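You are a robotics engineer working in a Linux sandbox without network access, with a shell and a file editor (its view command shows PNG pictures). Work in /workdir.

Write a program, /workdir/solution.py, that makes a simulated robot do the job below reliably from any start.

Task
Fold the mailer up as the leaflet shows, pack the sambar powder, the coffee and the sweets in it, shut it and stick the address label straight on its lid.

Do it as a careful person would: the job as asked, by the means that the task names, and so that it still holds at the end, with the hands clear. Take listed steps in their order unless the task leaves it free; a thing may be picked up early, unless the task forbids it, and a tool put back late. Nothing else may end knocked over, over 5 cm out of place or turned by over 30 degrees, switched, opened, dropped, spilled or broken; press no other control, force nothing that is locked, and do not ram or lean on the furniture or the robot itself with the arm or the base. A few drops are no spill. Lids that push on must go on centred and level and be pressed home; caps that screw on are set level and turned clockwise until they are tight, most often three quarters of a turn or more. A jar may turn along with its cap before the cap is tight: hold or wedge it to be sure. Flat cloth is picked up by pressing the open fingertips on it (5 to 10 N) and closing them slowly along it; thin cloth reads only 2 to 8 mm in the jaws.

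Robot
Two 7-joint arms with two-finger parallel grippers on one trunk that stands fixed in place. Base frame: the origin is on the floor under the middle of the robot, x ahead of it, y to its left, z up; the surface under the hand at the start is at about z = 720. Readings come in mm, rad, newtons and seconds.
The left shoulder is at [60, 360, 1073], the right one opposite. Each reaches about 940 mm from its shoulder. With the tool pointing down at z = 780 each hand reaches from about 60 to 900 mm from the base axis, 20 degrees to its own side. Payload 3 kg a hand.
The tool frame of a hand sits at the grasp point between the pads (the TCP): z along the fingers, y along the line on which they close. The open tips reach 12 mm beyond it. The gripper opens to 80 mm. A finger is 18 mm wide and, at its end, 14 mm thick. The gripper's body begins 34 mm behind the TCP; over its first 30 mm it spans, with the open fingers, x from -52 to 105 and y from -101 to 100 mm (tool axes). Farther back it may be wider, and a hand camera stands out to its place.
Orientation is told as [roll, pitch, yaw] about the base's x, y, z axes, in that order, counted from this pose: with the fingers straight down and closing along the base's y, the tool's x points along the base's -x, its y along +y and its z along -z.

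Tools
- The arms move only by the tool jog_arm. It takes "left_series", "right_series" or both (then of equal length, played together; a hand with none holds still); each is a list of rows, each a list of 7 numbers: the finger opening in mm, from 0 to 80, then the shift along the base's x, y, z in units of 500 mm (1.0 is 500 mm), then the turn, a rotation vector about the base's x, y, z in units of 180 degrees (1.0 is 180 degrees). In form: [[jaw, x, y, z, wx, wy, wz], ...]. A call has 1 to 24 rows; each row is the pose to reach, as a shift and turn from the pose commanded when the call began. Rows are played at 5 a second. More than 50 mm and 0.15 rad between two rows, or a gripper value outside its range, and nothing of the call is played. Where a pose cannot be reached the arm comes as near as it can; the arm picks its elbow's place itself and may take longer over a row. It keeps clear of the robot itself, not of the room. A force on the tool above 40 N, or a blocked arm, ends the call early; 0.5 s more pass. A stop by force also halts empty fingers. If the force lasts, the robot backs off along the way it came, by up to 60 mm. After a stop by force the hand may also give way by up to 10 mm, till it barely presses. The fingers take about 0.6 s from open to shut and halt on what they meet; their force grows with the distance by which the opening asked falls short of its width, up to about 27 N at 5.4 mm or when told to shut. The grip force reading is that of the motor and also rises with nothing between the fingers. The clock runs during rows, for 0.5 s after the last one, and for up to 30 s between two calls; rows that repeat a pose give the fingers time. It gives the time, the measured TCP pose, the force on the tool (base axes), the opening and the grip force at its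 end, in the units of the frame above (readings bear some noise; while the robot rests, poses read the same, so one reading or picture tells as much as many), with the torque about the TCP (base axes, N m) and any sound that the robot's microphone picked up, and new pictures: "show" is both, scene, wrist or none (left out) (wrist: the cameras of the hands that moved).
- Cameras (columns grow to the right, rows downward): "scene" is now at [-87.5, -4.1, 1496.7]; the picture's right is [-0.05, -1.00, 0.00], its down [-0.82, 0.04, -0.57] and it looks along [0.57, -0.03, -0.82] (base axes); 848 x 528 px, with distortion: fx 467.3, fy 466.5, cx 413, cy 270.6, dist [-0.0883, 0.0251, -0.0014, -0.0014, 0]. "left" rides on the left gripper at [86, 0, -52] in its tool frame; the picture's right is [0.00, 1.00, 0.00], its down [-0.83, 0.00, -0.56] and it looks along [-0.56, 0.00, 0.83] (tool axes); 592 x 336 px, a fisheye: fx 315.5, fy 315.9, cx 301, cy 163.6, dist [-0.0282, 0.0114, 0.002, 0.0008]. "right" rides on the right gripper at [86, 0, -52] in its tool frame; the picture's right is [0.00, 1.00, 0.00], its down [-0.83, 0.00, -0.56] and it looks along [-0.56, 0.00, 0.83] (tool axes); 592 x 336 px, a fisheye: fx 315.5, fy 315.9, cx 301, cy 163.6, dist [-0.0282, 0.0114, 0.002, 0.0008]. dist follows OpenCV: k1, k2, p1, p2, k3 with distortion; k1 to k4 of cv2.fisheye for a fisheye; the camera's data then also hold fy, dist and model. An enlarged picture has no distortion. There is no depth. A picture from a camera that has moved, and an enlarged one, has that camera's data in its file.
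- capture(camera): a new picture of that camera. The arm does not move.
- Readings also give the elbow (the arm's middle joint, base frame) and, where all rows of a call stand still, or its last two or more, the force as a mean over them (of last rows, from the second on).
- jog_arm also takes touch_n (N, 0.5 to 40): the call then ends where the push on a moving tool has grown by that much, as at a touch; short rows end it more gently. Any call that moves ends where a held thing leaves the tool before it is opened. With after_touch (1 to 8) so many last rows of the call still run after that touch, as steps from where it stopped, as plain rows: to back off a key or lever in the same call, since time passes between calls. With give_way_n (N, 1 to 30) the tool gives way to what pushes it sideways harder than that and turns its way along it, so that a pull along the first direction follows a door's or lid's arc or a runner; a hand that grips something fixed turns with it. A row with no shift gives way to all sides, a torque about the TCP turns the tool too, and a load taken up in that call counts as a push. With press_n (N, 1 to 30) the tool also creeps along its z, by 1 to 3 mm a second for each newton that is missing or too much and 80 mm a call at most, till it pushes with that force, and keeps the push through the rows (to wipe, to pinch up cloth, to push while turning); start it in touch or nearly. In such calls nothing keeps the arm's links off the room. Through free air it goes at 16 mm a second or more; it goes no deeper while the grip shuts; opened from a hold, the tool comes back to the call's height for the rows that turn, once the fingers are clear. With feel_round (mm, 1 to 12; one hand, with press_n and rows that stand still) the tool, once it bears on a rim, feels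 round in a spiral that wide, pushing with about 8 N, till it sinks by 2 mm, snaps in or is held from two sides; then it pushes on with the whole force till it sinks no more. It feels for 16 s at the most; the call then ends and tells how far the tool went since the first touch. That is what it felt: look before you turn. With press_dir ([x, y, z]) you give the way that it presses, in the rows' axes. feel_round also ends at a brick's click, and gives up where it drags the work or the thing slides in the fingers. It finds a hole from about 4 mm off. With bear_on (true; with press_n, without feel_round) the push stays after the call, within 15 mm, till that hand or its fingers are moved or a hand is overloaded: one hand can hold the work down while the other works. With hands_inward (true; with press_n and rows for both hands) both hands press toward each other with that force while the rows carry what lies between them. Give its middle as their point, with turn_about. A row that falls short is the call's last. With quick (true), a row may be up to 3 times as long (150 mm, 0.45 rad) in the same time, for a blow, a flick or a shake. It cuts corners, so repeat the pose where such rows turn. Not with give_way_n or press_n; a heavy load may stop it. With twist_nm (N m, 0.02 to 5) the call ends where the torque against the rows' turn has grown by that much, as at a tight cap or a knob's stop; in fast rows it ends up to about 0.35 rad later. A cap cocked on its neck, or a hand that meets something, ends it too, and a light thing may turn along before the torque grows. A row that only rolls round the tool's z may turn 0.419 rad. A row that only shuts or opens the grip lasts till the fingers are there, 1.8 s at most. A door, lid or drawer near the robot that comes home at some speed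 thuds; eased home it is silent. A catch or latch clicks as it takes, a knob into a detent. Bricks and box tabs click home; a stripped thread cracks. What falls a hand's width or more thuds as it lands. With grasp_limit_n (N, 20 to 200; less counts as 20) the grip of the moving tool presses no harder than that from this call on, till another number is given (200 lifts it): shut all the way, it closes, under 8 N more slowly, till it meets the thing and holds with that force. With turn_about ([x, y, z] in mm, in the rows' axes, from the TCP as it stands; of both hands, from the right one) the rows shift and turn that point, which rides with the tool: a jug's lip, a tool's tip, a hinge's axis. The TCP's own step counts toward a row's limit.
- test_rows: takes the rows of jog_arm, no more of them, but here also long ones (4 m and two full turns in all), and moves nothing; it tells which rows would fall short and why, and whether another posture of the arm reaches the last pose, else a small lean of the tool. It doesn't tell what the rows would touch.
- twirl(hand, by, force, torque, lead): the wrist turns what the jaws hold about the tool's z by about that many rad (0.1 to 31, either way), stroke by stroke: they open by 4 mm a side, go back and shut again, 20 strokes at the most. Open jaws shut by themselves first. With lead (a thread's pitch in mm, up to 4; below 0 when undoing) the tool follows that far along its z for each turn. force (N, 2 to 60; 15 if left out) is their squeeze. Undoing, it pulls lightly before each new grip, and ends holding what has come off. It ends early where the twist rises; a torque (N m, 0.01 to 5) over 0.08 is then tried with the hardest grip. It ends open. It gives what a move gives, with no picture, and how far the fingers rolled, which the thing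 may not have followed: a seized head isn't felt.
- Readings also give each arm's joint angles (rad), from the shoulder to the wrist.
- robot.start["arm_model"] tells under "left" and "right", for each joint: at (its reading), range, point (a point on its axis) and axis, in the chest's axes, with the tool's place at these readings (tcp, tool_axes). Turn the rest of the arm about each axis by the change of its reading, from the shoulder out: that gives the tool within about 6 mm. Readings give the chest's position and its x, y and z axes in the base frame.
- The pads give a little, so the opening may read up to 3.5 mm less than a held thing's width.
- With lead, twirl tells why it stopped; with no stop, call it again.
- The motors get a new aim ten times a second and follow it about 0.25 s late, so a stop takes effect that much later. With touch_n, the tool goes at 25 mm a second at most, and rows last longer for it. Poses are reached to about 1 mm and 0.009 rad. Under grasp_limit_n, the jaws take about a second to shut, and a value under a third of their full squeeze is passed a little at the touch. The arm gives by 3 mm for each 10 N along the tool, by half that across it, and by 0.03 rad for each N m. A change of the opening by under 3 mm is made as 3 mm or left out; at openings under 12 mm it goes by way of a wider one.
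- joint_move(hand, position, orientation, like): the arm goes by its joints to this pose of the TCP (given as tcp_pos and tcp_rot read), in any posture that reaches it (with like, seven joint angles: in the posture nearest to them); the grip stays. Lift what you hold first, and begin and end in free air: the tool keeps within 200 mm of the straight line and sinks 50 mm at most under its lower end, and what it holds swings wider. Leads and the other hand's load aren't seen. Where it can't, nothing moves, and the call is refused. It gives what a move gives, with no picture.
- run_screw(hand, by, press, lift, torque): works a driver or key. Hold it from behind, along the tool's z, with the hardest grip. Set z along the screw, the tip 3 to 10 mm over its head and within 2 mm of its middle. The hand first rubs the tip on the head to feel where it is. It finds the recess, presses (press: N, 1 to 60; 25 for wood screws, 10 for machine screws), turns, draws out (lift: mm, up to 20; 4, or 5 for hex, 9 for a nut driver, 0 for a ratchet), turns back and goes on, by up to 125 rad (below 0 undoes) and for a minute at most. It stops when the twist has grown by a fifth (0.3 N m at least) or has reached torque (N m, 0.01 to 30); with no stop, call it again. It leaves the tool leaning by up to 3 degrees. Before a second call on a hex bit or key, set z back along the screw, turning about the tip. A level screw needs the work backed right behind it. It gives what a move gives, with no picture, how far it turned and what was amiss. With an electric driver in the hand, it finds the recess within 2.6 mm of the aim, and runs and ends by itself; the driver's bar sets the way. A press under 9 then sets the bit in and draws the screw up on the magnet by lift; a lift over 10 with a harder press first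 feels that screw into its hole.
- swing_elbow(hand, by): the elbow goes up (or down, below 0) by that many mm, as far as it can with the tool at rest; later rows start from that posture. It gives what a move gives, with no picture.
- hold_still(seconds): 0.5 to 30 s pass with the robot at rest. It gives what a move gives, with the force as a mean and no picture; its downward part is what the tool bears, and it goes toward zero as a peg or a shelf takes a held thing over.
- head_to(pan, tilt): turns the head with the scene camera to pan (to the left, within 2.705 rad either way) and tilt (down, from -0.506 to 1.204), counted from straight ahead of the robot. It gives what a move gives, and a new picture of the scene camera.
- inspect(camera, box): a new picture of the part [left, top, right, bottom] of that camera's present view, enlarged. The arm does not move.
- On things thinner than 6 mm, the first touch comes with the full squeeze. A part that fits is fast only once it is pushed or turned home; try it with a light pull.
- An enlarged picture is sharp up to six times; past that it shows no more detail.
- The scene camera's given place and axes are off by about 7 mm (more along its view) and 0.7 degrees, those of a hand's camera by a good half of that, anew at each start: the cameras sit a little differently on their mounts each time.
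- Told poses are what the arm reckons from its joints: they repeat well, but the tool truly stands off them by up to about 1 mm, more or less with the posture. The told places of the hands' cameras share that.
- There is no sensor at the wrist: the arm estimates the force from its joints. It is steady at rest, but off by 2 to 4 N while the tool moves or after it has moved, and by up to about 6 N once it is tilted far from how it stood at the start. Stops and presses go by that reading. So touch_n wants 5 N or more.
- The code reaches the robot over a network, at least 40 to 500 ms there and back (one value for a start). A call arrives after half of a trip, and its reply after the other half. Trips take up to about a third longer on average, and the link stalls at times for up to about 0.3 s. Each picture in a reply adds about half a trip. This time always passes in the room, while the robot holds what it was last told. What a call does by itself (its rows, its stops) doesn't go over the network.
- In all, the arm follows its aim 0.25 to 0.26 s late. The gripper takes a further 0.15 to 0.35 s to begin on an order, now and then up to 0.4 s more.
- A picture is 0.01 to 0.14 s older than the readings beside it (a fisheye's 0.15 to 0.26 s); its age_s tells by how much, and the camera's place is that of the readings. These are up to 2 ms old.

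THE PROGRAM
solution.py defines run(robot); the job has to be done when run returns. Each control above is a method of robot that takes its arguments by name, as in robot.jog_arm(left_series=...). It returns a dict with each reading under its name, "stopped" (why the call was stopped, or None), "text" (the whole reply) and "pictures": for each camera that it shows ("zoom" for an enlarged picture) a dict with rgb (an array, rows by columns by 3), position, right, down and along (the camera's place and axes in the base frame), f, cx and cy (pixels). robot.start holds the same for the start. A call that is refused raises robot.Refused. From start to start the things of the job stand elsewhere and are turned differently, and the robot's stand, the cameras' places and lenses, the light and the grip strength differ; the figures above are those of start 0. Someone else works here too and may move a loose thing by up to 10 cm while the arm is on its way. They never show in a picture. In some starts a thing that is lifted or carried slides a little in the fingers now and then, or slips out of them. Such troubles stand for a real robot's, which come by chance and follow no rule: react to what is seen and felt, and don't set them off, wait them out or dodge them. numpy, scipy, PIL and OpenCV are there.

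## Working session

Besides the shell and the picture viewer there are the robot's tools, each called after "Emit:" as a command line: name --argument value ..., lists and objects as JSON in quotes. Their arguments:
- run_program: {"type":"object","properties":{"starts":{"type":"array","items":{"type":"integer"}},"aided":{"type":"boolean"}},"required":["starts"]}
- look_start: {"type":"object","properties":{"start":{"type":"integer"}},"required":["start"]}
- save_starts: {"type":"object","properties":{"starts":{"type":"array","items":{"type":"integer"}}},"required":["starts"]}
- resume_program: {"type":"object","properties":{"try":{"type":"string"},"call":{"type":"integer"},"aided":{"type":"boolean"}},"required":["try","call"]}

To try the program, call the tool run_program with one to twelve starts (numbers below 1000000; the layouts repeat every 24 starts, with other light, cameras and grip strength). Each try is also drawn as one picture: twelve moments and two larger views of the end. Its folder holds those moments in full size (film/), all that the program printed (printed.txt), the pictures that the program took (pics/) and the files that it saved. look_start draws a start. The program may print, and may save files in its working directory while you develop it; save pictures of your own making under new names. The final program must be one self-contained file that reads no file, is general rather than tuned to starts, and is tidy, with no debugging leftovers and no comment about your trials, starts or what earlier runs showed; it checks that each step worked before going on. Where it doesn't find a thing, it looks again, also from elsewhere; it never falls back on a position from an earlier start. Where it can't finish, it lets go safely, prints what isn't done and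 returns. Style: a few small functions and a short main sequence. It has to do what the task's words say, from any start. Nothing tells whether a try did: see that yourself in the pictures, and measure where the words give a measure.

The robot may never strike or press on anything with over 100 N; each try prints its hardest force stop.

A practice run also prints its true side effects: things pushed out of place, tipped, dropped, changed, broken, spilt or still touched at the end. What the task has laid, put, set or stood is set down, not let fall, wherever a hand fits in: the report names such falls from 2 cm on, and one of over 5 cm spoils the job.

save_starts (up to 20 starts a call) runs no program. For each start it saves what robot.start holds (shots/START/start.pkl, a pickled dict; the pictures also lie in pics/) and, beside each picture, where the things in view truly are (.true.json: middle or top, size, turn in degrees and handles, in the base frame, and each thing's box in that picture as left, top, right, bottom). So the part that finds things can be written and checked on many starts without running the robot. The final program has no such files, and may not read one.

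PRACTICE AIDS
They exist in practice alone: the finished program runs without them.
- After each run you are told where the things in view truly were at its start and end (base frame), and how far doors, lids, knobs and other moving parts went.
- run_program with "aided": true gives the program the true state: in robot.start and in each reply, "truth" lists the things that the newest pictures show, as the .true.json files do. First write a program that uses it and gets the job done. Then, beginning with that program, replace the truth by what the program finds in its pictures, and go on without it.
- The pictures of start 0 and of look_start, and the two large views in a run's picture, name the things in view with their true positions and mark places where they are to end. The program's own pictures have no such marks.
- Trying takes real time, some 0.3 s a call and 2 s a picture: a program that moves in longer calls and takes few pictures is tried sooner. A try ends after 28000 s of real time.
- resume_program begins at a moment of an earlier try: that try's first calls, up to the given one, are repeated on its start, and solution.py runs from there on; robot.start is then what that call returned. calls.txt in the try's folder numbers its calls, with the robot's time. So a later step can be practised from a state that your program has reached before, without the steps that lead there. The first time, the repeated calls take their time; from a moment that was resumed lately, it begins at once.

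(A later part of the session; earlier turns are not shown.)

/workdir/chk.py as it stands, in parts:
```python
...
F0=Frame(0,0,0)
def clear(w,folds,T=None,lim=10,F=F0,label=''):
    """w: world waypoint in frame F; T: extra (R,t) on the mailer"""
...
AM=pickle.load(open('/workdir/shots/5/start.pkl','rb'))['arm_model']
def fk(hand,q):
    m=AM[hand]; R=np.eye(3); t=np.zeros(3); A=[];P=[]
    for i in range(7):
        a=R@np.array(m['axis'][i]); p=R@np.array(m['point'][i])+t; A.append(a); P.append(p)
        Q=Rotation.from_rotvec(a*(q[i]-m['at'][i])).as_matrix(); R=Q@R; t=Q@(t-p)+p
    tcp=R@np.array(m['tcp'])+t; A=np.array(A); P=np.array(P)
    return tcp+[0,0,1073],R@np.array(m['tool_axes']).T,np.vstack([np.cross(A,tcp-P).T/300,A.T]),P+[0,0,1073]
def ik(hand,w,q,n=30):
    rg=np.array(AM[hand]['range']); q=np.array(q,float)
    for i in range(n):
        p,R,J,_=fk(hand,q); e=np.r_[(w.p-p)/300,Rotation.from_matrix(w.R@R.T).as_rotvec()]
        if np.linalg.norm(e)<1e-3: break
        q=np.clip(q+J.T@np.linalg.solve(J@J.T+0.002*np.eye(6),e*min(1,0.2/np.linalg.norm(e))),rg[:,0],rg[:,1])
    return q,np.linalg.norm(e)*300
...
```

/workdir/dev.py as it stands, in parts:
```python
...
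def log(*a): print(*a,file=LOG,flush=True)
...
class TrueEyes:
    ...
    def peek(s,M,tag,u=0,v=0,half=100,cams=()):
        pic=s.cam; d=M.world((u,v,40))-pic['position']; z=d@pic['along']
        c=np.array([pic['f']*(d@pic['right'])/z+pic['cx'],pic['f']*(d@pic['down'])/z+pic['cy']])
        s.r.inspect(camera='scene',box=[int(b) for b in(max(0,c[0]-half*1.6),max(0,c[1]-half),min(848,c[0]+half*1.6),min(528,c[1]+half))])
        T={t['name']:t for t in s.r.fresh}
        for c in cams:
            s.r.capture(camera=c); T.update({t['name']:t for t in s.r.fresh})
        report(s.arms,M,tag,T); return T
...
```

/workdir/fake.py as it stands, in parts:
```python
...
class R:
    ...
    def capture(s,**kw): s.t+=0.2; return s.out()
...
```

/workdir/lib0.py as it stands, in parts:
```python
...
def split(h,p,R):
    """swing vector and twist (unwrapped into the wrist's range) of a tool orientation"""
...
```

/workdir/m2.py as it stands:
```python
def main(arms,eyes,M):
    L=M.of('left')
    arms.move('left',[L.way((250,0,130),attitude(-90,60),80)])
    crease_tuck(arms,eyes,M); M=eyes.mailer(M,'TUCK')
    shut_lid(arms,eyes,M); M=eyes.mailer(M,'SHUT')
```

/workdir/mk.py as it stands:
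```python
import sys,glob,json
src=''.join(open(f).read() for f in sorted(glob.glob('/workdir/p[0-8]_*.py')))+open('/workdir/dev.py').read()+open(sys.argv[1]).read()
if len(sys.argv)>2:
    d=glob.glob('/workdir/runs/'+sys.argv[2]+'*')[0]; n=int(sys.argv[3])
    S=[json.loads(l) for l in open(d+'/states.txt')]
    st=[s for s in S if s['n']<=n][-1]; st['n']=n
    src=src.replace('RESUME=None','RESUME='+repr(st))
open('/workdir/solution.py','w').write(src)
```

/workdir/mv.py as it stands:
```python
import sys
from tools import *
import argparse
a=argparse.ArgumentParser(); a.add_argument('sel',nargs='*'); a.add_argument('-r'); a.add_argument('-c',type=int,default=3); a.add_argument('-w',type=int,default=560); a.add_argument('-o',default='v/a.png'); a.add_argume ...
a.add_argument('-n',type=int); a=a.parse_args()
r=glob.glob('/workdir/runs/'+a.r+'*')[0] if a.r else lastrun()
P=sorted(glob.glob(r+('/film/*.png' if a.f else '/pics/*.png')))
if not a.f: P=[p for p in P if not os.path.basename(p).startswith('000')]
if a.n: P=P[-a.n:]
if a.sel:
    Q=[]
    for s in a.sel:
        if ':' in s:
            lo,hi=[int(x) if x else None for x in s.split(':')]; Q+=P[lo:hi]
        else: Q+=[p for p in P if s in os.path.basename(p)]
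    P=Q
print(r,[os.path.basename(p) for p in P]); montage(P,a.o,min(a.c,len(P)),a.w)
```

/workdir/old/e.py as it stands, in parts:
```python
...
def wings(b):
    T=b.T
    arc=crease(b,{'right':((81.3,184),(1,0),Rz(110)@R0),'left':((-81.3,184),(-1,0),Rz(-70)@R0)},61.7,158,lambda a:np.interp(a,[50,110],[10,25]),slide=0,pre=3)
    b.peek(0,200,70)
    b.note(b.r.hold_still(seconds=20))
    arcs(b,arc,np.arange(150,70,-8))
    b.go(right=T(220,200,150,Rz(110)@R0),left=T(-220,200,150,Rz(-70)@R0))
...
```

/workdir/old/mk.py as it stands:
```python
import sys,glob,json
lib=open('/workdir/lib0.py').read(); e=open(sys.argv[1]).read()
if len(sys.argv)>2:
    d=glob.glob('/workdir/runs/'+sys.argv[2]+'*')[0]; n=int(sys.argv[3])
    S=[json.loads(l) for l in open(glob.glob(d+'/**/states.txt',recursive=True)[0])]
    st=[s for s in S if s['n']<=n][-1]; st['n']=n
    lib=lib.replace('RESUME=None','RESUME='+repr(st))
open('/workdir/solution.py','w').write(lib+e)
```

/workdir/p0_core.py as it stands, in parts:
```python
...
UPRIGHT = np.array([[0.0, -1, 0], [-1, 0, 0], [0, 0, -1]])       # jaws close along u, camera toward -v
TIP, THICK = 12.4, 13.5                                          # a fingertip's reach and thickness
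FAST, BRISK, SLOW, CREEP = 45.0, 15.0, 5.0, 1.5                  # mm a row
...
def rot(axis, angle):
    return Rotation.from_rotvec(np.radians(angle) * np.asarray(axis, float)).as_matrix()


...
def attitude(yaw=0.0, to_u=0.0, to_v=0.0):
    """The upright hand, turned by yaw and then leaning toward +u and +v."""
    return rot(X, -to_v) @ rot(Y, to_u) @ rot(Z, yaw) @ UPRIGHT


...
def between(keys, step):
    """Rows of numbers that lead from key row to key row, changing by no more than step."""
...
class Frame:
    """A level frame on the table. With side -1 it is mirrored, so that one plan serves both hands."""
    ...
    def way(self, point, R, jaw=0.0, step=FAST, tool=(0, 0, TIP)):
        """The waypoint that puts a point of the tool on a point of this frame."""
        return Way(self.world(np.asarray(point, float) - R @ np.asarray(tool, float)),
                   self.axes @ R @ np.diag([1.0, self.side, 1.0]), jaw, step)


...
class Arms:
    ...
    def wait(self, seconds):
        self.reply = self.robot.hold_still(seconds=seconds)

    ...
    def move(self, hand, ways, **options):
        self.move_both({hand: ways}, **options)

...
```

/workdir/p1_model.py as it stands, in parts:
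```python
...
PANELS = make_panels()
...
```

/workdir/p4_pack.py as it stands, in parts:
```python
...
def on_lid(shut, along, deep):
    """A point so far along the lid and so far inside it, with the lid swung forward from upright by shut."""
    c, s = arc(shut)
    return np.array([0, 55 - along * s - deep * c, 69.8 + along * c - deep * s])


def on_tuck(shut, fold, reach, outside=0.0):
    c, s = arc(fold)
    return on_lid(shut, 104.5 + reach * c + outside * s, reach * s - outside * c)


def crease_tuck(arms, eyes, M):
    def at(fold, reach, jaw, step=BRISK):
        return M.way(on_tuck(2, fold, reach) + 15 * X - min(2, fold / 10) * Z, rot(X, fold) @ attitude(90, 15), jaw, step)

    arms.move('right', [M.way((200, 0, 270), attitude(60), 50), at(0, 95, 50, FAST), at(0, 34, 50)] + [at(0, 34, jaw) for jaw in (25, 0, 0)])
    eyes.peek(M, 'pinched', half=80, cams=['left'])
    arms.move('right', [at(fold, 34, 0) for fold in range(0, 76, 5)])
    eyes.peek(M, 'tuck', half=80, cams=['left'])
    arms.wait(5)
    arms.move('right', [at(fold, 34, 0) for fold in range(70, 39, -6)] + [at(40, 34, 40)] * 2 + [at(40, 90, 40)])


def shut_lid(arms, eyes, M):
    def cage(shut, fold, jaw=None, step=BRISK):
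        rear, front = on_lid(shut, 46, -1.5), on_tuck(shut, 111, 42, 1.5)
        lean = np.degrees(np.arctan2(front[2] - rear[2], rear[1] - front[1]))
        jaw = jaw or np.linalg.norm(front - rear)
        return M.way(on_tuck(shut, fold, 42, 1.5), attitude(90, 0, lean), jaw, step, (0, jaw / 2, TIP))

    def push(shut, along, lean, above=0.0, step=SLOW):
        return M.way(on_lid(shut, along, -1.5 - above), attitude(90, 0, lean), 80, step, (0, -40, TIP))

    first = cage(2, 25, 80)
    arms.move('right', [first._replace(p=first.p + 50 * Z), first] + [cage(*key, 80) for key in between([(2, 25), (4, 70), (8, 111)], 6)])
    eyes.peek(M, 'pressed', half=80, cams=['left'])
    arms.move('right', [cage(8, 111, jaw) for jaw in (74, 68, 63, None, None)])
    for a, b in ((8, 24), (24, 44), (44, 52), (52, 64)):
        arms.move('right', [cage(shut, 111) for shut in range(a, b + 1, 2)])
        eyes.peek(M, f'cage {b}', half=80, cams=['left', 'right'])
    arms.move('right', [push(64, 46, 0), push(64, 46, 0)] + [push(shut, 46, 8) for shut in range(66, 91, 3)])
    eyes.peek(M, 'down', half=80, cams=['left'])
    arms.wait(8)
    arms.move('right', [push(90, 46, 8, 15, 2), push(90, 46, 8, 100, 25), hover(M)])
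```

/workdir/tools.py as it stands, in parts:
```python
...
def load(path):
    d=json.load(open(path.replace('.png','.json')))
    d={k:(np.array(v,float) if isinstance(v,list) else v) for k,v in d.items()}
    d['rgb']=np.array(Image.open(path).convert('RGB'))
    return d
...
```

Emit:
resume_program --try "061_start5" --call 285 --aided true

```text
start 5: the program ran to its end; ended at 541 s after 17 calls; force stops 0; side effects: none; picture: runs/062_start5/film.png
truly, at the start (base frame, mm): mailer middle [489.0, -22.0, 721.0], turned -83.0 degrees; sambar powder middle [494.0, 397.0, 738.0], turned -135.0 degrees; mailer inside top [493.0, -22.0, 723.0], turned -83.0 degrees; coffee middle [558.0, 342.0, 738.0], turned -131.0 degrees; sweets middle [623.0, 287.0, 738.0], turned -127.0 degrees; address label middle [505.0, -467.0, 795.0], turned -46.0 degrees; mailer left inner wall middle [464.0, 179.0, 721.0], turned to 0.0 degrees (shut 90.0, open 0.0); mailer left wall top middle [468.0, 142.0, 721.0], turned to 0.0 degrees (shut 90.0, open 0.0); parcel goods board middle [558.0, 342.0, 724.0], turned -131.0 degrees; mailer left outer wall middle [473.0, 105.0, 721.0], turned to -0.0 degrees (shut 90.0, open 0.0); mailer left front ear middle [389.0, 80.0, 721.0], turned to -0.0 degrees (shut 90.0, open 0.0); mailer left back ear middle [561.0, 102.0, 721.0], turned to 0.0 degrees (shut 90.0, open 0.0); mailer right lid wing middle [677.0, -107.0, 721.0], turned to 0.0 degrees (shut 90.0, open 0.0); mailer right back ear middle [590.0, -124.0, 721.0], turned to 0.0 degrees (shut 90.0, open 0.0); mailer right inner wall middle [515.0, -224.0, 721.0], turned to 0.0 degrees (shut 90.0, open 0.0); mailer right wall top middle [510.0,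 -187.0, 721.0], turned to 0.0 degrees (shut 90.0, open 0.0)
truly, at the end (base frame, mm): mailer middle [478.0, -89.0, 721.0], turned -90.0 degrees; sambar powder middle [476.0, -136.0, 732.0], turned -179.0 degrees; mailer inside top [482.0, -89.0, 723.0], turned -90.0 degrees; coffee middle [478.0, -40.0, 732.0], turned -179.0 degrees; sweets middle [476.0, -89.0, 732.0], turned -180.0 degrees; address label middle [505.0, -467.0, 795.0], turned -46.0 degrees; mailer tuck flap middle [509.0, -89.0, 920.0], turned to 34.5 degrees (shut 90.0, open 0.0); mailer lid middle [529.0, -89.0, 843.0], turned to 1.3 degrees (shut 90.0, open 0.0); mailer right lid wing middle [503.0, -169.0, 842.0], turned to 93.4 degrees (shut 90.0, open 0.0); mailer left lid wing middle [504.0, -8.0, 842.0], turned to 93.6 degrees (shut 90.0, open 0.0); mailer left wall top middle [478.0, 2.0, 791.0], turned to 89.4 degrees (shut 90.0, open 0.0); mailer right wall top middle [477.0, -179.0, 791.0], turned to 88.8 degrees (shut 90.0, open 0.0); mailer left outer wall middle [478.0, 5.0, 756.0], turned to 89.6 degrees (shut 90.0, open 0.0); mailer left front ear middle [448.0, 2.0, 754.0], turned to 89.5 degrees (shut 90.0, open 0.0); mailer left inner wall middle [478.0, -2.0, 757.0], turned to 90.0 degrees (shut 90.0, open 0.0); mailer back wall middle [531.0, -89.0, 756.0], turned to 90.5 degrees (shut 90.0, open 0.0)
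truly, parts that move: mailer left inner wall turns from 90 (shut) to 0 (open) degrees: 0 at the start, 0 to 90 on the way, 90 at the end; mailer left wall top turns from 90 (shut) to 0 (open) degrees: 0 at the start, 0 to 89.5 on the way, 89.4 at the end; mailer left outer wall turns from 90 (shut) to 0 (open) degrees: -0 at the start, -0 to 89.6 on the way, 89.6 at the end; mailer left front ear turns from 90 (shut) to 0 (open) degrees: -0 at the start, -0 to 89.5 on the way, 89.5 at the end; mailer left back ear turns from 90 (shut) to 0 (open) degrees: 0 at the start, 0 to 89.5 on the way, 89.5 at the end; mailer right lid wing turns from 90 (shut) to 0 (open) degrees: 0 at the start, 0 to 159.2 on the way, 93.4 at the end; mailer right back ear turns from 90 (shut) to 0 (open) degrees: 0 at the start, 0 to 89.5 on the way, 89.5 at the end; mailer right inner wall turns from 90 (shut) to 0 (open) degrees: 0 at the start, 0 to 90.6 on the way, 90.6 at the end
```

```bash
cd /workdir && ./lg; python3 mv.py zoom left -w 400 -c 5
```

```text
== 062_start5
[290] pinched t=521 |l F(2 4 -1) g80.1 |r F(2 -1 1) g2.7 | BW=90 LBE=90 LIW=90 LLW=94 LOW=90 LWT=89 RBE=90 RLW=93 RWT=89 M(466 -89 722 -90)
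[293] tuck t=526 |l F(3 3 -1) g80.1 |r F(2 -3 10) g2.7 q5=-2.7 q6=1.1 | BW=90 FW=90 LLW=94 LWT=89 RIW=91 RLW=93 ROW=90 RWT=89 lid=8 tuck=68 M(478 -88 721 -90)
[298] TUCK t=536 |l F(3 3 -1) g80.1 |r F(-0 -0 -1) g39.8 q5=-2.6 q6=-0.0 | FW=90 LBE=90 LFE=90 LIW=90 LLW=94 LOW=90 LWT=89 RLW=93 RWT=89 tuck=34 M(478 -89 721 -90)
  [299] || right SHORT: row 4 (row 4: joint 5, 6 at its end (1 is at the shoulder); short by 9.0 mm and 0.14 rad)
TROUBLE a pose is out of reach
[302] end t=540 |l F(4 3 -2) g80.1 |r F(0 -0 1) g54.7 q5=-2.9 q6=-0.6 | BW=90 LFE=90 LIW=90 LLW=94 LOW=90 LWT=89 RLW=93 RWT=89 tuck=34 M(478 -89 721 -90)
/workdir/runs/062_start5 ['345_zoom.png', '348_zoom.png', '352_zoom.png', '357_zoom.png', '346_left.png', '349_left.png', '353_left.png', '358_left.png']
```

View /workdir/v/a.png

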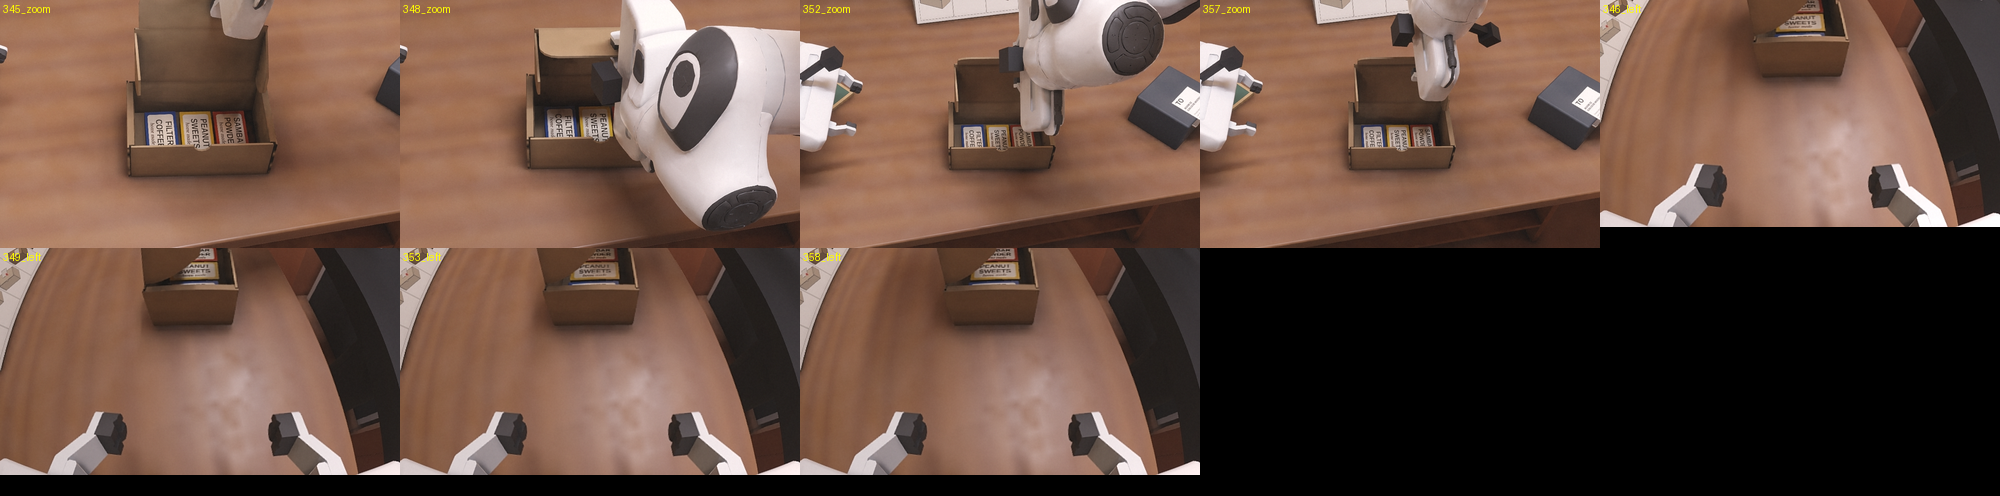

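```bash
cd /workdir && python3 - <<'E'
s=open('p4_pack.py').read()
a=s.index('def crease_tuck'); b=s.index('def shut_lid')
s=s[:a]+'''def crease_tuck(arms, eyes, M):
    def at(fold, shut, u=56, jaw=0, step=BRISK):
        return M.way(on_tuck(shut, fold, 31) + u * X, rot(X, fold + shut) @ attitude(-90, 80), jaw, step)

    arms.move('right', [M.way((260, 20, 230), attitude(-90, 40), 50), at(0, 1, 120, 50, FAST)] + [at(0, 1, jaw=jaw) for jaw in (50, 25, 0, 0)])
    eyes.peek(M, 'pinched', half=80, cams=['left'])
    arms.move('right', [at(*key) for key in between([(0, 1), (15, 7), (68, 9)], 5)])
    eyes.peek(M, 'tuck', half=80, cams=['left'])
    arms.wait(5)
    arms.move('right', [at(*key) for key in between([(68, 9), (36, 2)], 6)] + [at(36, 2, jaw=25)] * 2 + [at(36, 2, 130, 25)])


'''+s[b:]
s=s.replace("arms.move('right', [first._replace(p=first.p + 50 * Z), first]","arms.move('right', [M.way((220, 40, 280), attitude(0, 30), 80), first._replace(p=first.p + 120 * Z), first]")
open('p4_pack.py','w').write(s)
E
cat > t3.py <<'E'
from chk import *
exec(open('p3_steps.py').read()); exec(open('p4_pack.py').read())
BOXF={k:90 for k in PANELS if k.split()[-1] in('front','back','ear','outer','top','inner')}
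F=M=F0
W={**BOXF,'right wing':93.5,'left wing':93.5}
def at(fold, shut, u=56, jaw=0, step=BRISK):
        return M.way(on_tuck(shut, fold, 31) + u * X, rot(X, fold + shut) @ attitude(-90, 80), jaw, step)
def cage(shut, fold, jaw=None, step=BRISK):
        rear, front = on_lid(shut, 46, -1.5), on_tuck(shut, 111, 42, 1.5)
        lean = np.degrees(np.arctan2(front[2] - rear[2], rear[1] - front[1]))
        jaw = jaw or np.linalg.norm(front - rear)
        return M.way(on_tuck(shut, fold, 42, 1.5), attitude(90, 0, lean), jaw, step, (0, jaw / 2, TIP))
if __name__=='__main__':
  for k in [(0,1,56,50),(68,9),(36,2,56,25)]: clear(at(*k),{**W,'tuck':k[0],'lid':k[1]},label=str(k),lim=8)
  for k in [(2,25,80),(2,35,80),(3,50,80),(4,70,80),(6,90,80),(8,111,80),(8,111),(30,111),(54,111),(64,111)]: clear(cage(*k),{**W,'tuck':max(34,k[1]),'lid':k[0]},label=str(k),lim=8)
E
python3 t3.py 2>&1 | tail -20; python3 mk.py m2.py 061 285 && python3 fake.py 2>&1 | tail -2
```

```text
(0, 1, 56, 50) zmin 164 umax(z<80) 0 | 
(68, 9) zmin 78 umax(z<80) 172 | fout-tuck -2, fin-tuck -1, fout-Rwing 5
(36, 2, 56, 25) zmin 122 umax(z<80) 0 | 
(2, 25, 80) zmin 145 umax(z<80) 0 | fin-tuck 6
(2, 35, 80) zmin 141 umax(z<80) 0 | fin-tuck -1
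(3, 50, 80) zmin 135 umax(z<80) 0 | fin-tuck 1
(4, 70, 80) zmin 124 umax(z<80) 0 | fin-tuck 1
(6, 90, 80) zmin 112 umax(z<80) 0 | fin-tuck 0
(8, 111, 80) zmin 101 umax(z<80) 0 | fin-tuck -0, palm-tuck 7, palm-lid 7
(8, 111) zmin 107 umax(z<80) 0 | fin-tuck -0, fout-lid 1, palm-tuck 7, palm-lid 7
(30, 111) zmin 134 umax(z<80) 0 | fin-tuck -1, fout-lid 1, palm-lid 7, palm-tuck 7
(54, 111) zmin 129 umax(z<80) 0 | fin-tuck -1, fout-lid 1, palm-tuck 6, palm-lid 6
(64, 111) zmin 98 umax(z<80) 0 | fin-tuck -1, fout-lid 0, fin-front 1, palm-tuck 6, palm-lid 6
[327] SHUT t=65 |l F(0 0 0) g80.0 |r F(0 0 0) g2.7 |  M(489 -22 721 -83)
```

Emit:
resume_program --try "061_start5" --call 285 --aided true

```text
start 5: the program ran to its end; ended at 583 s after 44 calls; force stops 0; side effects: none; picture: runs/063_start5/film.png
truly, at the start (base frame, mm): mailer middle [489.0, -22.0, 721.0], turned -83.0 degrees; sambar powder middle [494.0, 397.0, 738.0], turned -135.0 degrees; mailer inside top [493.0, -22.0, 723.0], turned -83.0 degrees; coffee middle [558.0, 342.0, 738.0], turned -131.0 degrees; sweets middle [623.0, 287.0, 738.0], turned -127.0 degrees; address label middle [505.0, -467.0, 795.0], turned -46.0 degrees; mailer left inner wall middle [464.0, 179.0, 721.0], turned to 0.0 degrees (shut 90.0, open 0.0); mailer left wall top middle [468.0, 142.0, 721.0], turned to 0.0 degrees (shut 90.0, open 0.0); parcel goods board middle [558.0, 342.0, 724.0], turned -131.0 degrees; mailer left outer wall middle [473.0, 105.0, 721.0], turned to -0.0 degrees (shut 90.0, open 0.0); mailer left front ear middle [389.0, 80.0, 721.0], turned to -0.0 degrees (shut 90.0, open 0.0); mailer left back ear middle [561.0, 102.0, 721.0], turned to 0.0 degrees (shut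 90.0, open 0.0); mailer right lid wing middle [677.0, -107.0, 721.0], turned to 0.0 degrees (shut 90.0, open 0.0); mailer right back ear middle [590.0, -124.0, 721.0], turned to 0.0 degrees (shut 90.0, open 0.0); mailer right inner wall middle [515.0, -224.0, 721.0], turned to 0.0 degrees (shut 90.0, open 0.0); mailer right wall top middle [510.0, -187.0, 721.0], turned to 0.0 degrees (shut 90.0, open 0.0)
truly, at the end (base frame, mm): mailer middle [466.0, -89.0, 721.0], turned -90.0 degrees; address label middle [505.0, -467.0, 795.0], turned -46.0 degrees; mailer right wall top middle [466.0, -179.0, 791.0], turned to 88.8 degrees (shut 90.0, open 0.0); mailer left wall top middle [467.0, 2.0, 791.0], turned to 89.4 degrees (shut 90.0, open 0.0); mailer left outer wall middle [467.0, 5.0, 756.0], turned to 89.6 degrees (shut 90.0, open 0.0); mailer left inner wall middle [467.0, -2.0, 757.0], turned to 90.0 degrees (shut 90.0, open 0.0); mailer right outer wall middle [466.0, -182.0, 756.0], turned to 89.6 degrees (shut 90.0, open 0.0); mailer left front ear middle [436.0, 2.0, 755.0], turned to 89.5 degrees (shut 90.0, open 0.0); mailer left lid wing middle [468.0, -8.0, 763.0], turned to 93.5 degrees (shut 90.0, open 0.0); mailer right front ear middle [435.0, -179.0, 755.0], turned to 89.5 degrees (shut 90.0, open 0.0); mailer right lid wing middle [468.0, -169.0, 763.0], turned to 93.3 degrees (shut 90.0, open 0.0); mailer right inner wall middle [466.0, -175.0, 757.0], turned to 90.6 degrees (shut 90.0, open 0.0); label feeder middle [534.0, -439.0, 757.0], turned -46.0 degrees; parcel goods board middle [558.0, 342.0, 724.0], turned -131.0 degrees; mailer lid middle [467.0, -89.0, 789.0], turned to 91.0 degrees (shut 90.0, open 0.0); mailer tuck flap middle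 [415.0, -88.0, 756.0], turned to 88.6 degrees (shut 90.0, open 0.0)
truly, parts that move: mailer left inner wall turns from 90 (shut) to 0 (open) degrees: 0 at the start, 0 to 90 on the way, 90 at the end; mailer left wall top turns from 90 (shut) to 0 (open) degrees: 0 at the start, 0 to 89.4 on the way, 89.4 at the end; mailer left outer wall turns from 90 (shut) to 0 (open) degrees: -0 at the start, -0 to 89.6 on the way, 89.6 at the end; mailer left front ear turns from 90 (shut) to 0 (open) degrees: -0 at the start, -0 to 89.5 on the way, 89.5 at the end; mailer left back ear turns from 90 (shut) to 0 (open) degrees: 0 at the start, 0 to 89.5 on the way, 89.5 at the end; mailer right lid wing turns from 90 (shut) to 0 (open) degrees: 0 at the start, 0 to 93.4 on the way, 93.3 at the end; mailer right back ear turns from 90 (shut) to 0 (open) degrees: 0 at the start, 0 to 89.5 on the way, 89.5 at the end; mailer right inner wall turns from 90 (shut) to 0 (open) degrees: 0 at the start, 0 to 90.6 on the way, 90.6 at the end
```

```bash
cd /workdir && ./lg; python3 mv.py zoom -w 400 -c 5
```

```text
== 063_start5
[291] pinched t=523 |l F(2 4 -0) g80.1 |r F(1 1 -0) g2.7 | BW=90 LLW=94 LWT=89 RBE=90 RFE=90 RIW=91 RLW=93 ROW=90 RWT=89 M(468 -89 722 -90)
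[294] tuck t=527 |l F(2 4 -0) g80.1 |r F(0 0 2) g2.7 | BW=91 FW=90 LLW=94 RFE=90 RIW=91 RLW=93 ROW=90 RWT=89 lid=13 tuck=63 M(477 -89 721 -90)
[299] TUCK t=537 |l F(2 3 -0) g80.1 |r F(1 0 -2) g24.8 | LLW=94 LOW=90 LWT=89 RFE=90 RIW=91 RLW=93 ROW=90 RWT=89 tuck=32 M(475 -89 721 -90)
[304] pressed t=550 |l F(2 5 -1) g80.1 |r F(3 -1 6) g80.1 | BW=91 FW=90 LIW=90 LLW=94 LWT=89 RIW=91 RLW=93 RWT=89 lid=14 tuck=113 M(475 -89 721 -90)
[309] cage 24 t=555 |l F(2 5 -1) g80.1 |r F(0 0 2) g60.2 | BW=91 FW=90 LIW=90 LLW=94 LWT=89 RIW=91 RLW=93 RWT=89 lid=15 tuck=118 M(471 -89 721 -90)
[313] cage 44 t=558 |l F(2 5 -1) g80.1 |r F(-0 -0 5) g60.4 | BW=91 FW=90 LIW=90 LLW=94 LWT=89 RIW=91 RLW=93 RWT=89 lid=36 tuck=118 M(471 -89 721 -90)
[317] cage 52 t=561 |l F(2 5 -1) g80.1 |r F(1 -1 6) g60.4 | BW=91 FW=90 LIW=90 LLW=94 LWT=89 RIW=91 RLW=93 RWT=89 lid=46 tuck=118 M(471 -89 721 -90)
[321] cage 64 t=564 |l F(2 5 -1) g80.1 |r F(2 -3 7) g60.4 | BW=91 FW=90 LIW=90 LLW=94 LWT=89 RIW=91 RLW=93 RWT=89 lid=59 tuck=118 M(471 -89 721 -90)
[324] down t=568 |l F(2 5 -2) g80.1 |r F(1 -2 7) g79.2 | BW=91 FW=89 LIW=90 LLW=94 LWT=89 RIW=91 RLW=93 RWT=89 lid=89 tuck=90 M(466 -89 721 -90)
[329] SHUT t=582 |l F(1 5 -1) g80.1 |r F(-0 -2 1) g0.0 | LFE=90 LIW=90 LLW=94 LOW=90 LWT=89 RFE=90 RIW=91 RLW=93 ROW=90 RWT=89 M(466 -89 721 -90)
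/workdir/runs/063_start5 ['347_zoom.png', '350_zoom.png', '354_zoom.png', '361_zoom.png', '365_zoom.png', '369_zoom.png', '373_zoom.png', '377_zoom.png', '381_zoom.png', '386_zoom.png']
```

View /workdir/v/a.png

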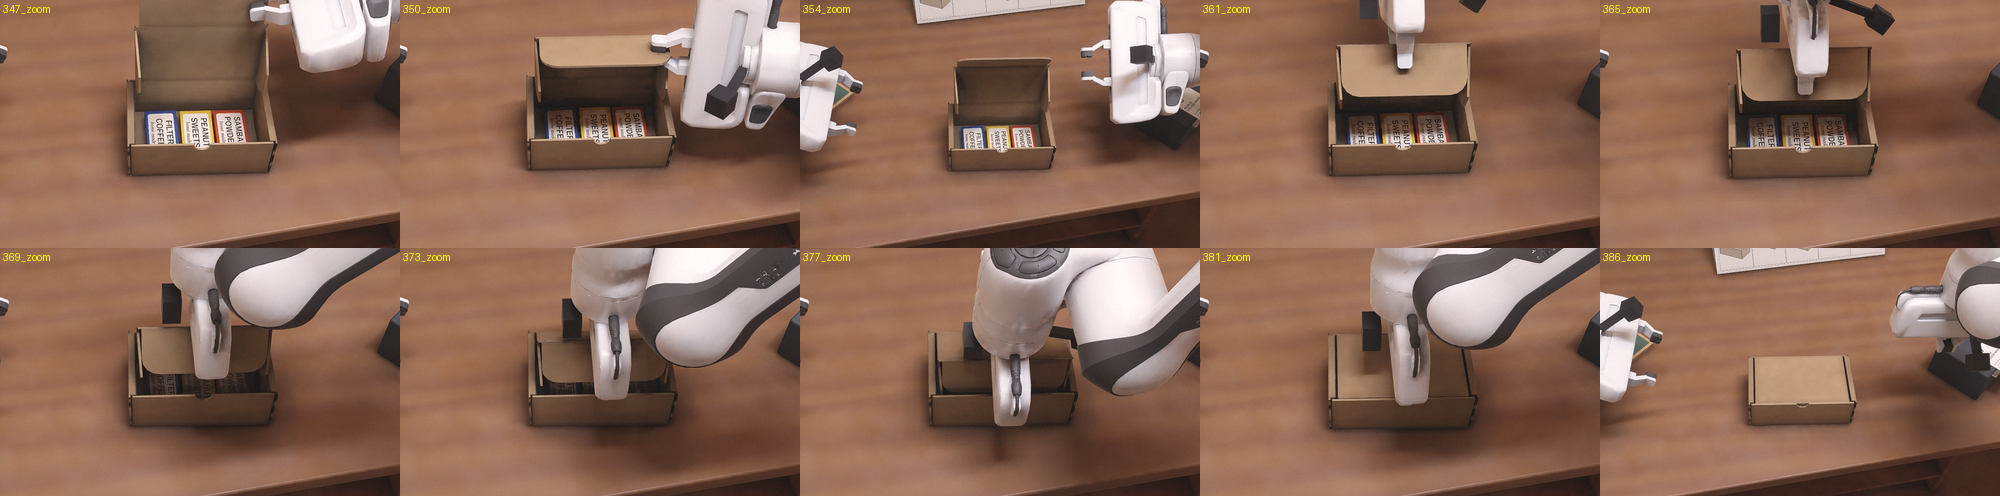

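```bash
cd /workdir
cat > m2.py <<'E'
def main(arms,eyes,M):
    r=arms.robot
    r.capture(camera='right'); t=r.truth['address label']; log(t, r.truth.get('label feeder'))
    A=Frame(*t['centre'][:2],t['yaw'])
    r.inspect(camera='scene',box=[350,35,530,185])
    r.inspect(camera='scene',box=[420,100,530,180])
    arms.move('right',[A.way((0,-60,150),UPRIGHT,50)]); r.capture(camera='right')
    arms.move('right',[A.way((0,-100,110),attitude(180,0,-45),50)]); r.capture(camera='right')
    arms.move('right',[A.way((-160,-20,160),attitude(-90,0,0),50),A.way((-160,-20,60),attitude(-90,-30,0),50)]); r.capture(camera='right'); r.inspect(camera='right',box=[150,50,450,250])
E
python3 mk.py m2.py 063 329 && python3 fake.py 2>&1 | tail -2; python3 - <<'E'
import json
for s in range(12):
    T={}
    for c in('scene','left','right'):
        for t in json.load(open(f'/workdir/shots/{s}/pics/000_{c}.true.json'))['things']: T[t['name']]=t
    print(s,[(n[:7],T[n]['centre'][:2],T[n]['yaw']) for n in('mailer','address label','label feeder','parcel goods board') if n in T])
E
```

```text
{'name': 'address label', 'centre': [505.0, -467.0, 795.0], 'size': [60.0, 85.0, 0.0], 'yaw': -46.0, 'tilt': 0, 'foot_top_z': [794.0, 796.0], 'box': [600, 238, 649, 276]} None

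0 [('mailer', [494.0, -84.0], -129.0), ('address', [454.0, -413.0], -104.0), ('parcel ', [407.0, 249.0], 39.0)]
1 [('mailer', [436.0, -112.0], -79.0), ('address', [531.0, -443.0], -75.0), ('label f', [571.0, -433.0], -75.0), ('parcel ', [566.0, 268.0], -156.0)]
2 [('mailer', [481.0, 63.0], -83.0), ('address', [490.0, -301.0], -78.0), ('parcel ', [353.0, 446.0], 8.0)]
3 [('mailer', [375.0, 193.0], -90.0), ('address', [338.0, -176.0], -120.0)]
4 [('mailer', [425.0, -131.0], -53.0), ('address', [429.0, -438.0], -84.0), ('label f', [470.0, -434.0], -84.0), ('parcel ', [529.0, 286.0], 37.0)]
5 [('mailer', [489.0, -22.0], -83.0), ('address', [505.0, -467.0], -46.0), ('parcel ', [558.0, 342.0], -131.0)]
6 [('mailer', [501.0, 95.0], -117.0), ('address', [356.0, -292.0], -71.0), ('parcel ', [573.0, 491.0], -61.0)]
7 [('mailer', [389.0, -28.0], -115.0), ('address', [337.0, -394.0], -111.0), ('parcel ', [406.0, 361.0], 128.0)]
8 [('mailer', [456.0, 125.0], -134.0), ('address', [441.0, -204.0], -112.0), ('label f', [479.0, -219.0], -112.0)]
9 [('mailer', [430.0, 29.0], -124.0), ('address', [410.0, -296.0], -67.0), ('parcel ', [407.0, 458.0], -23.0)]
10 [('mailer', [479.0, 59.0], -159.0), ('address', [507.0, -375.0], -99.0), ('parcel ', [480.0, 389.0], -159.0)]
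11 [('mailer', [465.0, 82.0], -70.0), ('address', [451.0, -233.0], -107.0), ('parcel ', [496.0, 456.0], 120.0)]
```

```bash
cd /workdir && cat > t4.py <<'E'
from chk import *
print(np.round(AM['right']['range'],2).tolist()); print(np.round(AM['right']['point']).tolist(), AM['right']['at'])
L=[(454,-413,-104),(531,-443,-75),(490,-301,-78),(338,-176,-120),(429,-438,-84),(505,-467,-46),(356,-292,-71),(337,-394,-111),(441,-204,-112),(410,-296,-67),(507,-375,-99),(451,-233,-107),(470,-90,-90),(470,90,-90)]
rg=np.array(AM['right']['range']); rs=np.random.RandomState(0)
for l in L:
    A=Frame(*l); o=str(l)
    for psi in(-40,0,40):
        w=A.way((0,-30,80),rot(X,48)@attitude(90,psi))
        best=None
        for k in range(25):
            q,e=ik('right',w,rs.uniform(rg[:,0],rg[:,1])*0.6+0.4*np.array([0,0.3,0,2.3,0,0.8,0]),60)
            P=fk('right',q)[3]
            m=np.minimum(q-rg[:,0],rg[:,1]-q).min()
            if e<1 and P[3,2]>1000 and P[3,1]<-250 and (best is None or m>best[0]): best=(m,q,P[3])
        o+=f'\n   {psi}: '+(f'{best[0]:.2f} {best[1].round(1)} {best[2].round()}' if best else 'none')
    print(o)
E
timeout 550 python3 t4.py 2>&1 | tail -60
cat > m2.py <<'E'
def main(arms,eyes,M):
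    r=arms.robot
    r.capture(camera='right'); t=r.truth['address label']; log(t, r.truth.get('label feeder'))
    A=Frame(*t['centre'][:2],t['yaw'])
    r.inspect(camera='scene',box=[390,100,535,185])
    arms.move('right',[A.way((0,-30,170),attitude(0,0,-10),50)]); r.capture(camera='right')
    arms.move('right',[A.way((0,-90,110),attitude(0,0,-15),50),A.way((0,-90,25),attitude(0,0,-15),80)]); r.capture(camera='right')
    arms.move('right',[A.way((0,-90,160),UPRIGHT,50),A.way((-130,-20,160),attitude(-90,0,0),80),A.way((-130,-20,60),attitude(-90,-20,0),80)]); r.capture(camera='right'); r.inspect(camera='right',box=[150,150,450,336])
E
python3 mk.py m2.py 063 329
```

```text
[[-2.86, 2.86], [-1.73, 1.73], [-2.86, 2.86], [0.1, 3.04], [-2.86, 2.86], [-0.58, 3.12], [-3.65, 2.08]]
[[60.0, -360.0, 0.0], [60.0, -360.0, 0.0], [145.0, -346.0, 304.0], [222.0, -326.0, 282.0], [582.0, -233.0, 156.0], [582.0, -233.0, 156.0], [668.0, -211.0, 49.0]] [0.16633, 0.27698, 0.08116, 1.8326, -0.02635, 1.03184, 0.25918]
(454, -413, -104)
   -40: 0.30 [ 0.6  0.3 -0.3  2.7 -1.7  0.9  0.9] [ 210. -294. 1355.]
   0: none
   40: 0.25 [ 1.1 -1.3 -2.3  2.5 -2.6 -0.  -0.5] [ -29. -674. 1089.]
(531, -443, -75)
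   -40: 0.31 [ 0.3  0.3 -0.4  2.7 -2.6  0.8  1. ] [ 232. -332. 1349.]
   0: 0.41 [-0.9  0.3  0.6  2.6  2.4  0.5  1.6] [ 200. -460. 1350.]
   40: 0.54 [-1.9  1.2  1.1  2.5 -0.2  0.4 -2.9] [  41. -676. 1155.]
(490, -301, -78)
   -40: 0.32 [ 0.6  0.3 -0.1  2.7 -2.   0.9  0.9] [ 205. -279. 1354.]
   0: none
   40: 0.28 [-1.7  1.2  0.9  2.8 -0.8 -0.  -2.3] [  85. -681. 1126.]
(338, -176, -120)
   -40: 0.65 [ 0.2  0.6  0.8  2.4 -0.9  1.5  1.1] [ 265. -254. 1304.]
   0: 0.22 [ 0.1  0.2  0.9  2.8 -1.5  1.   1.3] [ 179. -285. 1368.]
   40: 0.00 [ 0.  -1.6  2.5  2.8  2.9  0.3 -1.4] [-256. -321. 1001.]
(429, -438, -84)
   -40: 0.14 [ 1.   0.3 -0.8  2.9 -2.3  0.8  1.2] [ 191. -275. 1360.]
   0: 0.16 [ 1.7 -0.2 -2.1  2.9  2.7  0.6  1.4] [ 140. -465. 1372.]
   40: 0.26 [ 0.8 -1.3 -2.2  2.8 -0.8  0.4 -2.5] [-111. -637. 1103.]
(505, -467, -46)
   -40: 0.05 [-0.4  0.3  0.   2.7  2.8  0.9  1.1] [ 211. -423. 1355.]
   0: 0.41 [-1.9  1.1  1.   2.6 -0.8  0.1 -2.7] [  14. -667. 1174.]
   40: 0.41 [ 1.3 -1.3 -2.   2.1 -0.4  1.1 -2.9] [  60. -683. 1119.]
(356, -292, -71)
   -40: 0.03 [-0.  -1.5  2.7  3.   1.8  0.6 -1. ] [-258. -319. 1011.]
   0: none
   40: 0.08 [ 0.6 -1.5 -2.5  3.  -1.5  0.8 -2.3] [-178. -576. 1017.]
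(337, -394, -111)
   -40: 0.09 [-0.7  0.4  1.1  2.9 -1.6  1.4  1.1] [ 234. -411. 1345.]
   0: none
   40: 0.18 [-2.5  1.3  0.5  2.8 -2.7 -0.  -0.9] [-169. -591. 1101.]
(441, -204, -112)
   -40: 0.70 [-0.3  1.   1.2  2.3 -1.5  1.9  1. ] [ 355. -383. 1211.]
   0: 0.31 [ 0.6  0.2  0.   2.7 -1.9  0.7  1.3] [ 175. -275. 1367.]
   40: none
(410, -296, -67)
   -40: 0.08 [ 0.7  0.2 -0.1  3.  -2.2  1.   1. ] [ 172. -285. 1370.]
   0: 0.07 [-1.2  0.2  1.1  3.   2.8  0.7  1.4] [ 162. -411. 1379.]
   40: 0.18 [ 1.1 -1.3 -2.3  2.9 -1.   0.4 -2.4] [ -26. -674. 1102.]
(507, -375, -99)
   -40: 0.43 [ 0.7  0.4 -0.4  2.6 -1.7  0.9  0.8] [ 219. -268. 1343.]
   0: 0.06 [ 1.5 -1.  -2.   2.8 -2.8  0.9  0.4] [ 119. -640. 1230.]
   40: 0.38 [ 1.5 -1.  -2.   2.6  2.1  0.2  1.7] [ 121. -640. 1231.]
(451, -233, -107)
   -40: 0.60 [-0.4  0.9  1.1  2.4 -1.6  1.9  0.9] [ 341. -405. 1233.]
   0: 0.28 [ 0.7  0.2 -0.2  2.8 -2.2  0.7  1.4] [ 172. -281. 1369.]
   40: 0.05 [-0.8  0.3  0.9  2.9  2.8  0.9  1.8] [ 217. -422. 1353.]
(470, -90, -90)
   -40: 0.79 [ 0.1  0.8  0.9  2.2 -1.5  1.6  0.7] [ 314. -277. 1261.]
   0: 0.47 [ 0.3  0.3  0.4  2.6 -2.2  0.7  1.2] [ 215. -279. 1349.]
   40: 0.01 [0.2 0.3 0.3 2.6 2.8 0.8 2.1] [ 227. -302. 1348.]
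(470, 90, -90)
   -40: none
   0: 0.86 [ 0.1  0.8  0.9  2.2 -2.   1.2  0.8] [ 311. -262. 1258.]
   40: none
```

Emit:
resume_program --try "063_start5" --call 329 --aided true

```text
start 5: the program ran to its end; ended at 593 s after 10 calls; force stops 0; side effects: none; picture: runs/064_start5/film.png
truly, at the start (base frame, mm): mailer middle [489.0, -22.0, 721.0], turned -83.0 degrees; sambar powder middle [494.0, 397.0, 738.0], turned -135.0 degrees; mailer inside top [493.0, -22.0, 723.0], turned -83.0 degrees; coffee middle [558.0, 342.0, 738.0], turned -131.0 degrees; sweets middle [623.0, 287.0, 738.0], turned -127.0 degrees; address label middle [505.0, -467.0, 795.0], turned -46.0 degrees; mailer left inner wall middle [464.0, 179.0, 721.0], turned to 0.0 degrees (shut 90.0, open 0.0); mailer left wall top middle [468.0, 142.0, 721.0], turned to 0.0 degrees (shut 90.0, open 0.0); parcel goods board middle [558.0, 342.0, 724.0], turned -131.0 degrees; mailer left outer wall middle [473.0, 105.0, 721.0], turned to -0.0 degrees (shut 90.0, open 0.0); mailer left front ear middle [389.0, 80.0, 721.0], turned to -0.0 degrees (shut 90.0, open 0.0); mailer left back ear middle [561.0, 102.0, 721.0], turned to 0.0 degrees (shut 90.0, open 0.0); mailer right lid wing middle [677.0, -107.0, 721.0], turned to 0.0 degrees (shut 90.0, open 0.0); mailer right back ear middle [590.0, -124.0, 721.0], turned to 0.0 degrees (shut 90.0, open 0.0); mailer right inner wall middle [515.0, -224.0, 721.0], turned to 0.0 degrees (shut 90.0, open 0.0); mailer right wall top middle [510.0, -187.0, 721.0], turned to 0.0 degrees (shut 90.0, open 0.0)
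truly, at the end (base frame, mm): mailer middle [466.0, -89.0, 721.0], turned -90.0 degrees; sambar powder middle [465.0, -137.0, 732.0], turned -179.0 degrees; mailer inside top [470.0, -89.0, 723.0], turned -90.0 degrees; coffee middle [467.0, -40.0, 732.0], turned -179.0 degrees; sweets middle [466.0, -90.0, 732.0], turned -180.0 degrees; address label middle [505.0, -467.0, 795.0], turned -46.0 degrees; label feeder middle [534.0, -439.0, 757.0], turned -46.0 degrees; mailer left wall top middle [467.0, 2.0, 791.0], turned to 89.4 degrees (shut 90.0, open 0.0); mailer left outer wall middle [467.0, 5.0, 756.0], turned to 89.6 degrees (shut 90.0, open 0.0); mailer left lid wing middle [468.0, -8.0, 763.0], turned to 93.5 degrees (shut 90.0, open 0.0); mailer right outer wall middle [466.0, -182.0, 756.0], turned to 89.6 degrees (shut 90.0, open 0.0); mailer right wall top middle [466.0, -179.0, 791.0], turned to 88.8 degrees (shut 90.0, open 0.0); mailer right inner wall middle [466.0, -175.0, 757.0], turned to 90.6 degrees (shut 90.0, open 0.0); mailer right lid wing middle [468.0, -169.0, 763.0], turned to 93.3 degrees (shut 90.0, open 0.0); mailer right back ear middle [495.0, -179.0, 754.0], turned to 89.5 degrees (shut 90.0, open 0.0); parcel goods board middle [558.0, 342.0, 724.0], turned -131.0 degrees
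truly, parts that move: mailer left inner wall turns from 90 (shut) to 0 (open) degrees: 0 at the start, 0 to 90 on the way, 90 at the end; mailer left wall top turns from 90 (shut) to 0 (open) degrees: 0 at the start, 0 to 89.4 on the way, 89.4 at the end; mailer left outer wall turns from 90 (shut) to 0 (open) degrees: -0 at the start, -0 to 89.6 on the way, 89.6 at the end; mailer left front ear turns from 90 (shut) to 0 (open) degrees: -0 at the start, -0 to -0 on the way, -0 at the end; mailer left back ear turns from 90 (shut) to 0 (open) degrees: 0 at the start, 0 to 89.5 on the way, 89.5 at the end; mailer right lid wing turns from 90 (shut) to 0 (open) degrees: 0 at the start, 0 to 93.4 on the way, 93.3 at the end; mailer right back ear turns from 90 (shut) to 0 (open) degrees: 0 at the start, 0 to 89.5 on the way, 89.5 at the end; mailer right inner wall turns from 90 (shut) to 0 (open) degrees: 0 at the start, 0 to 90.6 on the way, 90.6 at the end
```

```bash
cd /workdir && ./lg; python3 mv.py -n 5 -w 640 -c 3
```

```text
== 064_start5
{'name': 'address label', 'centre': [505.0, -467.0, 795.0], 'size': [60.0, 85.0, 0.0], 'yaw': -46.0, 'tilt': 0, 'foot_top_z': [794.0, 796.0]} {'name': 'label feeder', 'centre': [534.0, -439.0, 757.0], 'size': [120.0, 118.0, 75.0], 'yaw': -46.0, 'tilt': 0, 'foot_top_z': [720.0, 795.0]}
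/workdir/runs/064_start5 ['392_zoom.png', '394_right.png', '396_right.png', '398_right.png', '399_zoom.png']
```

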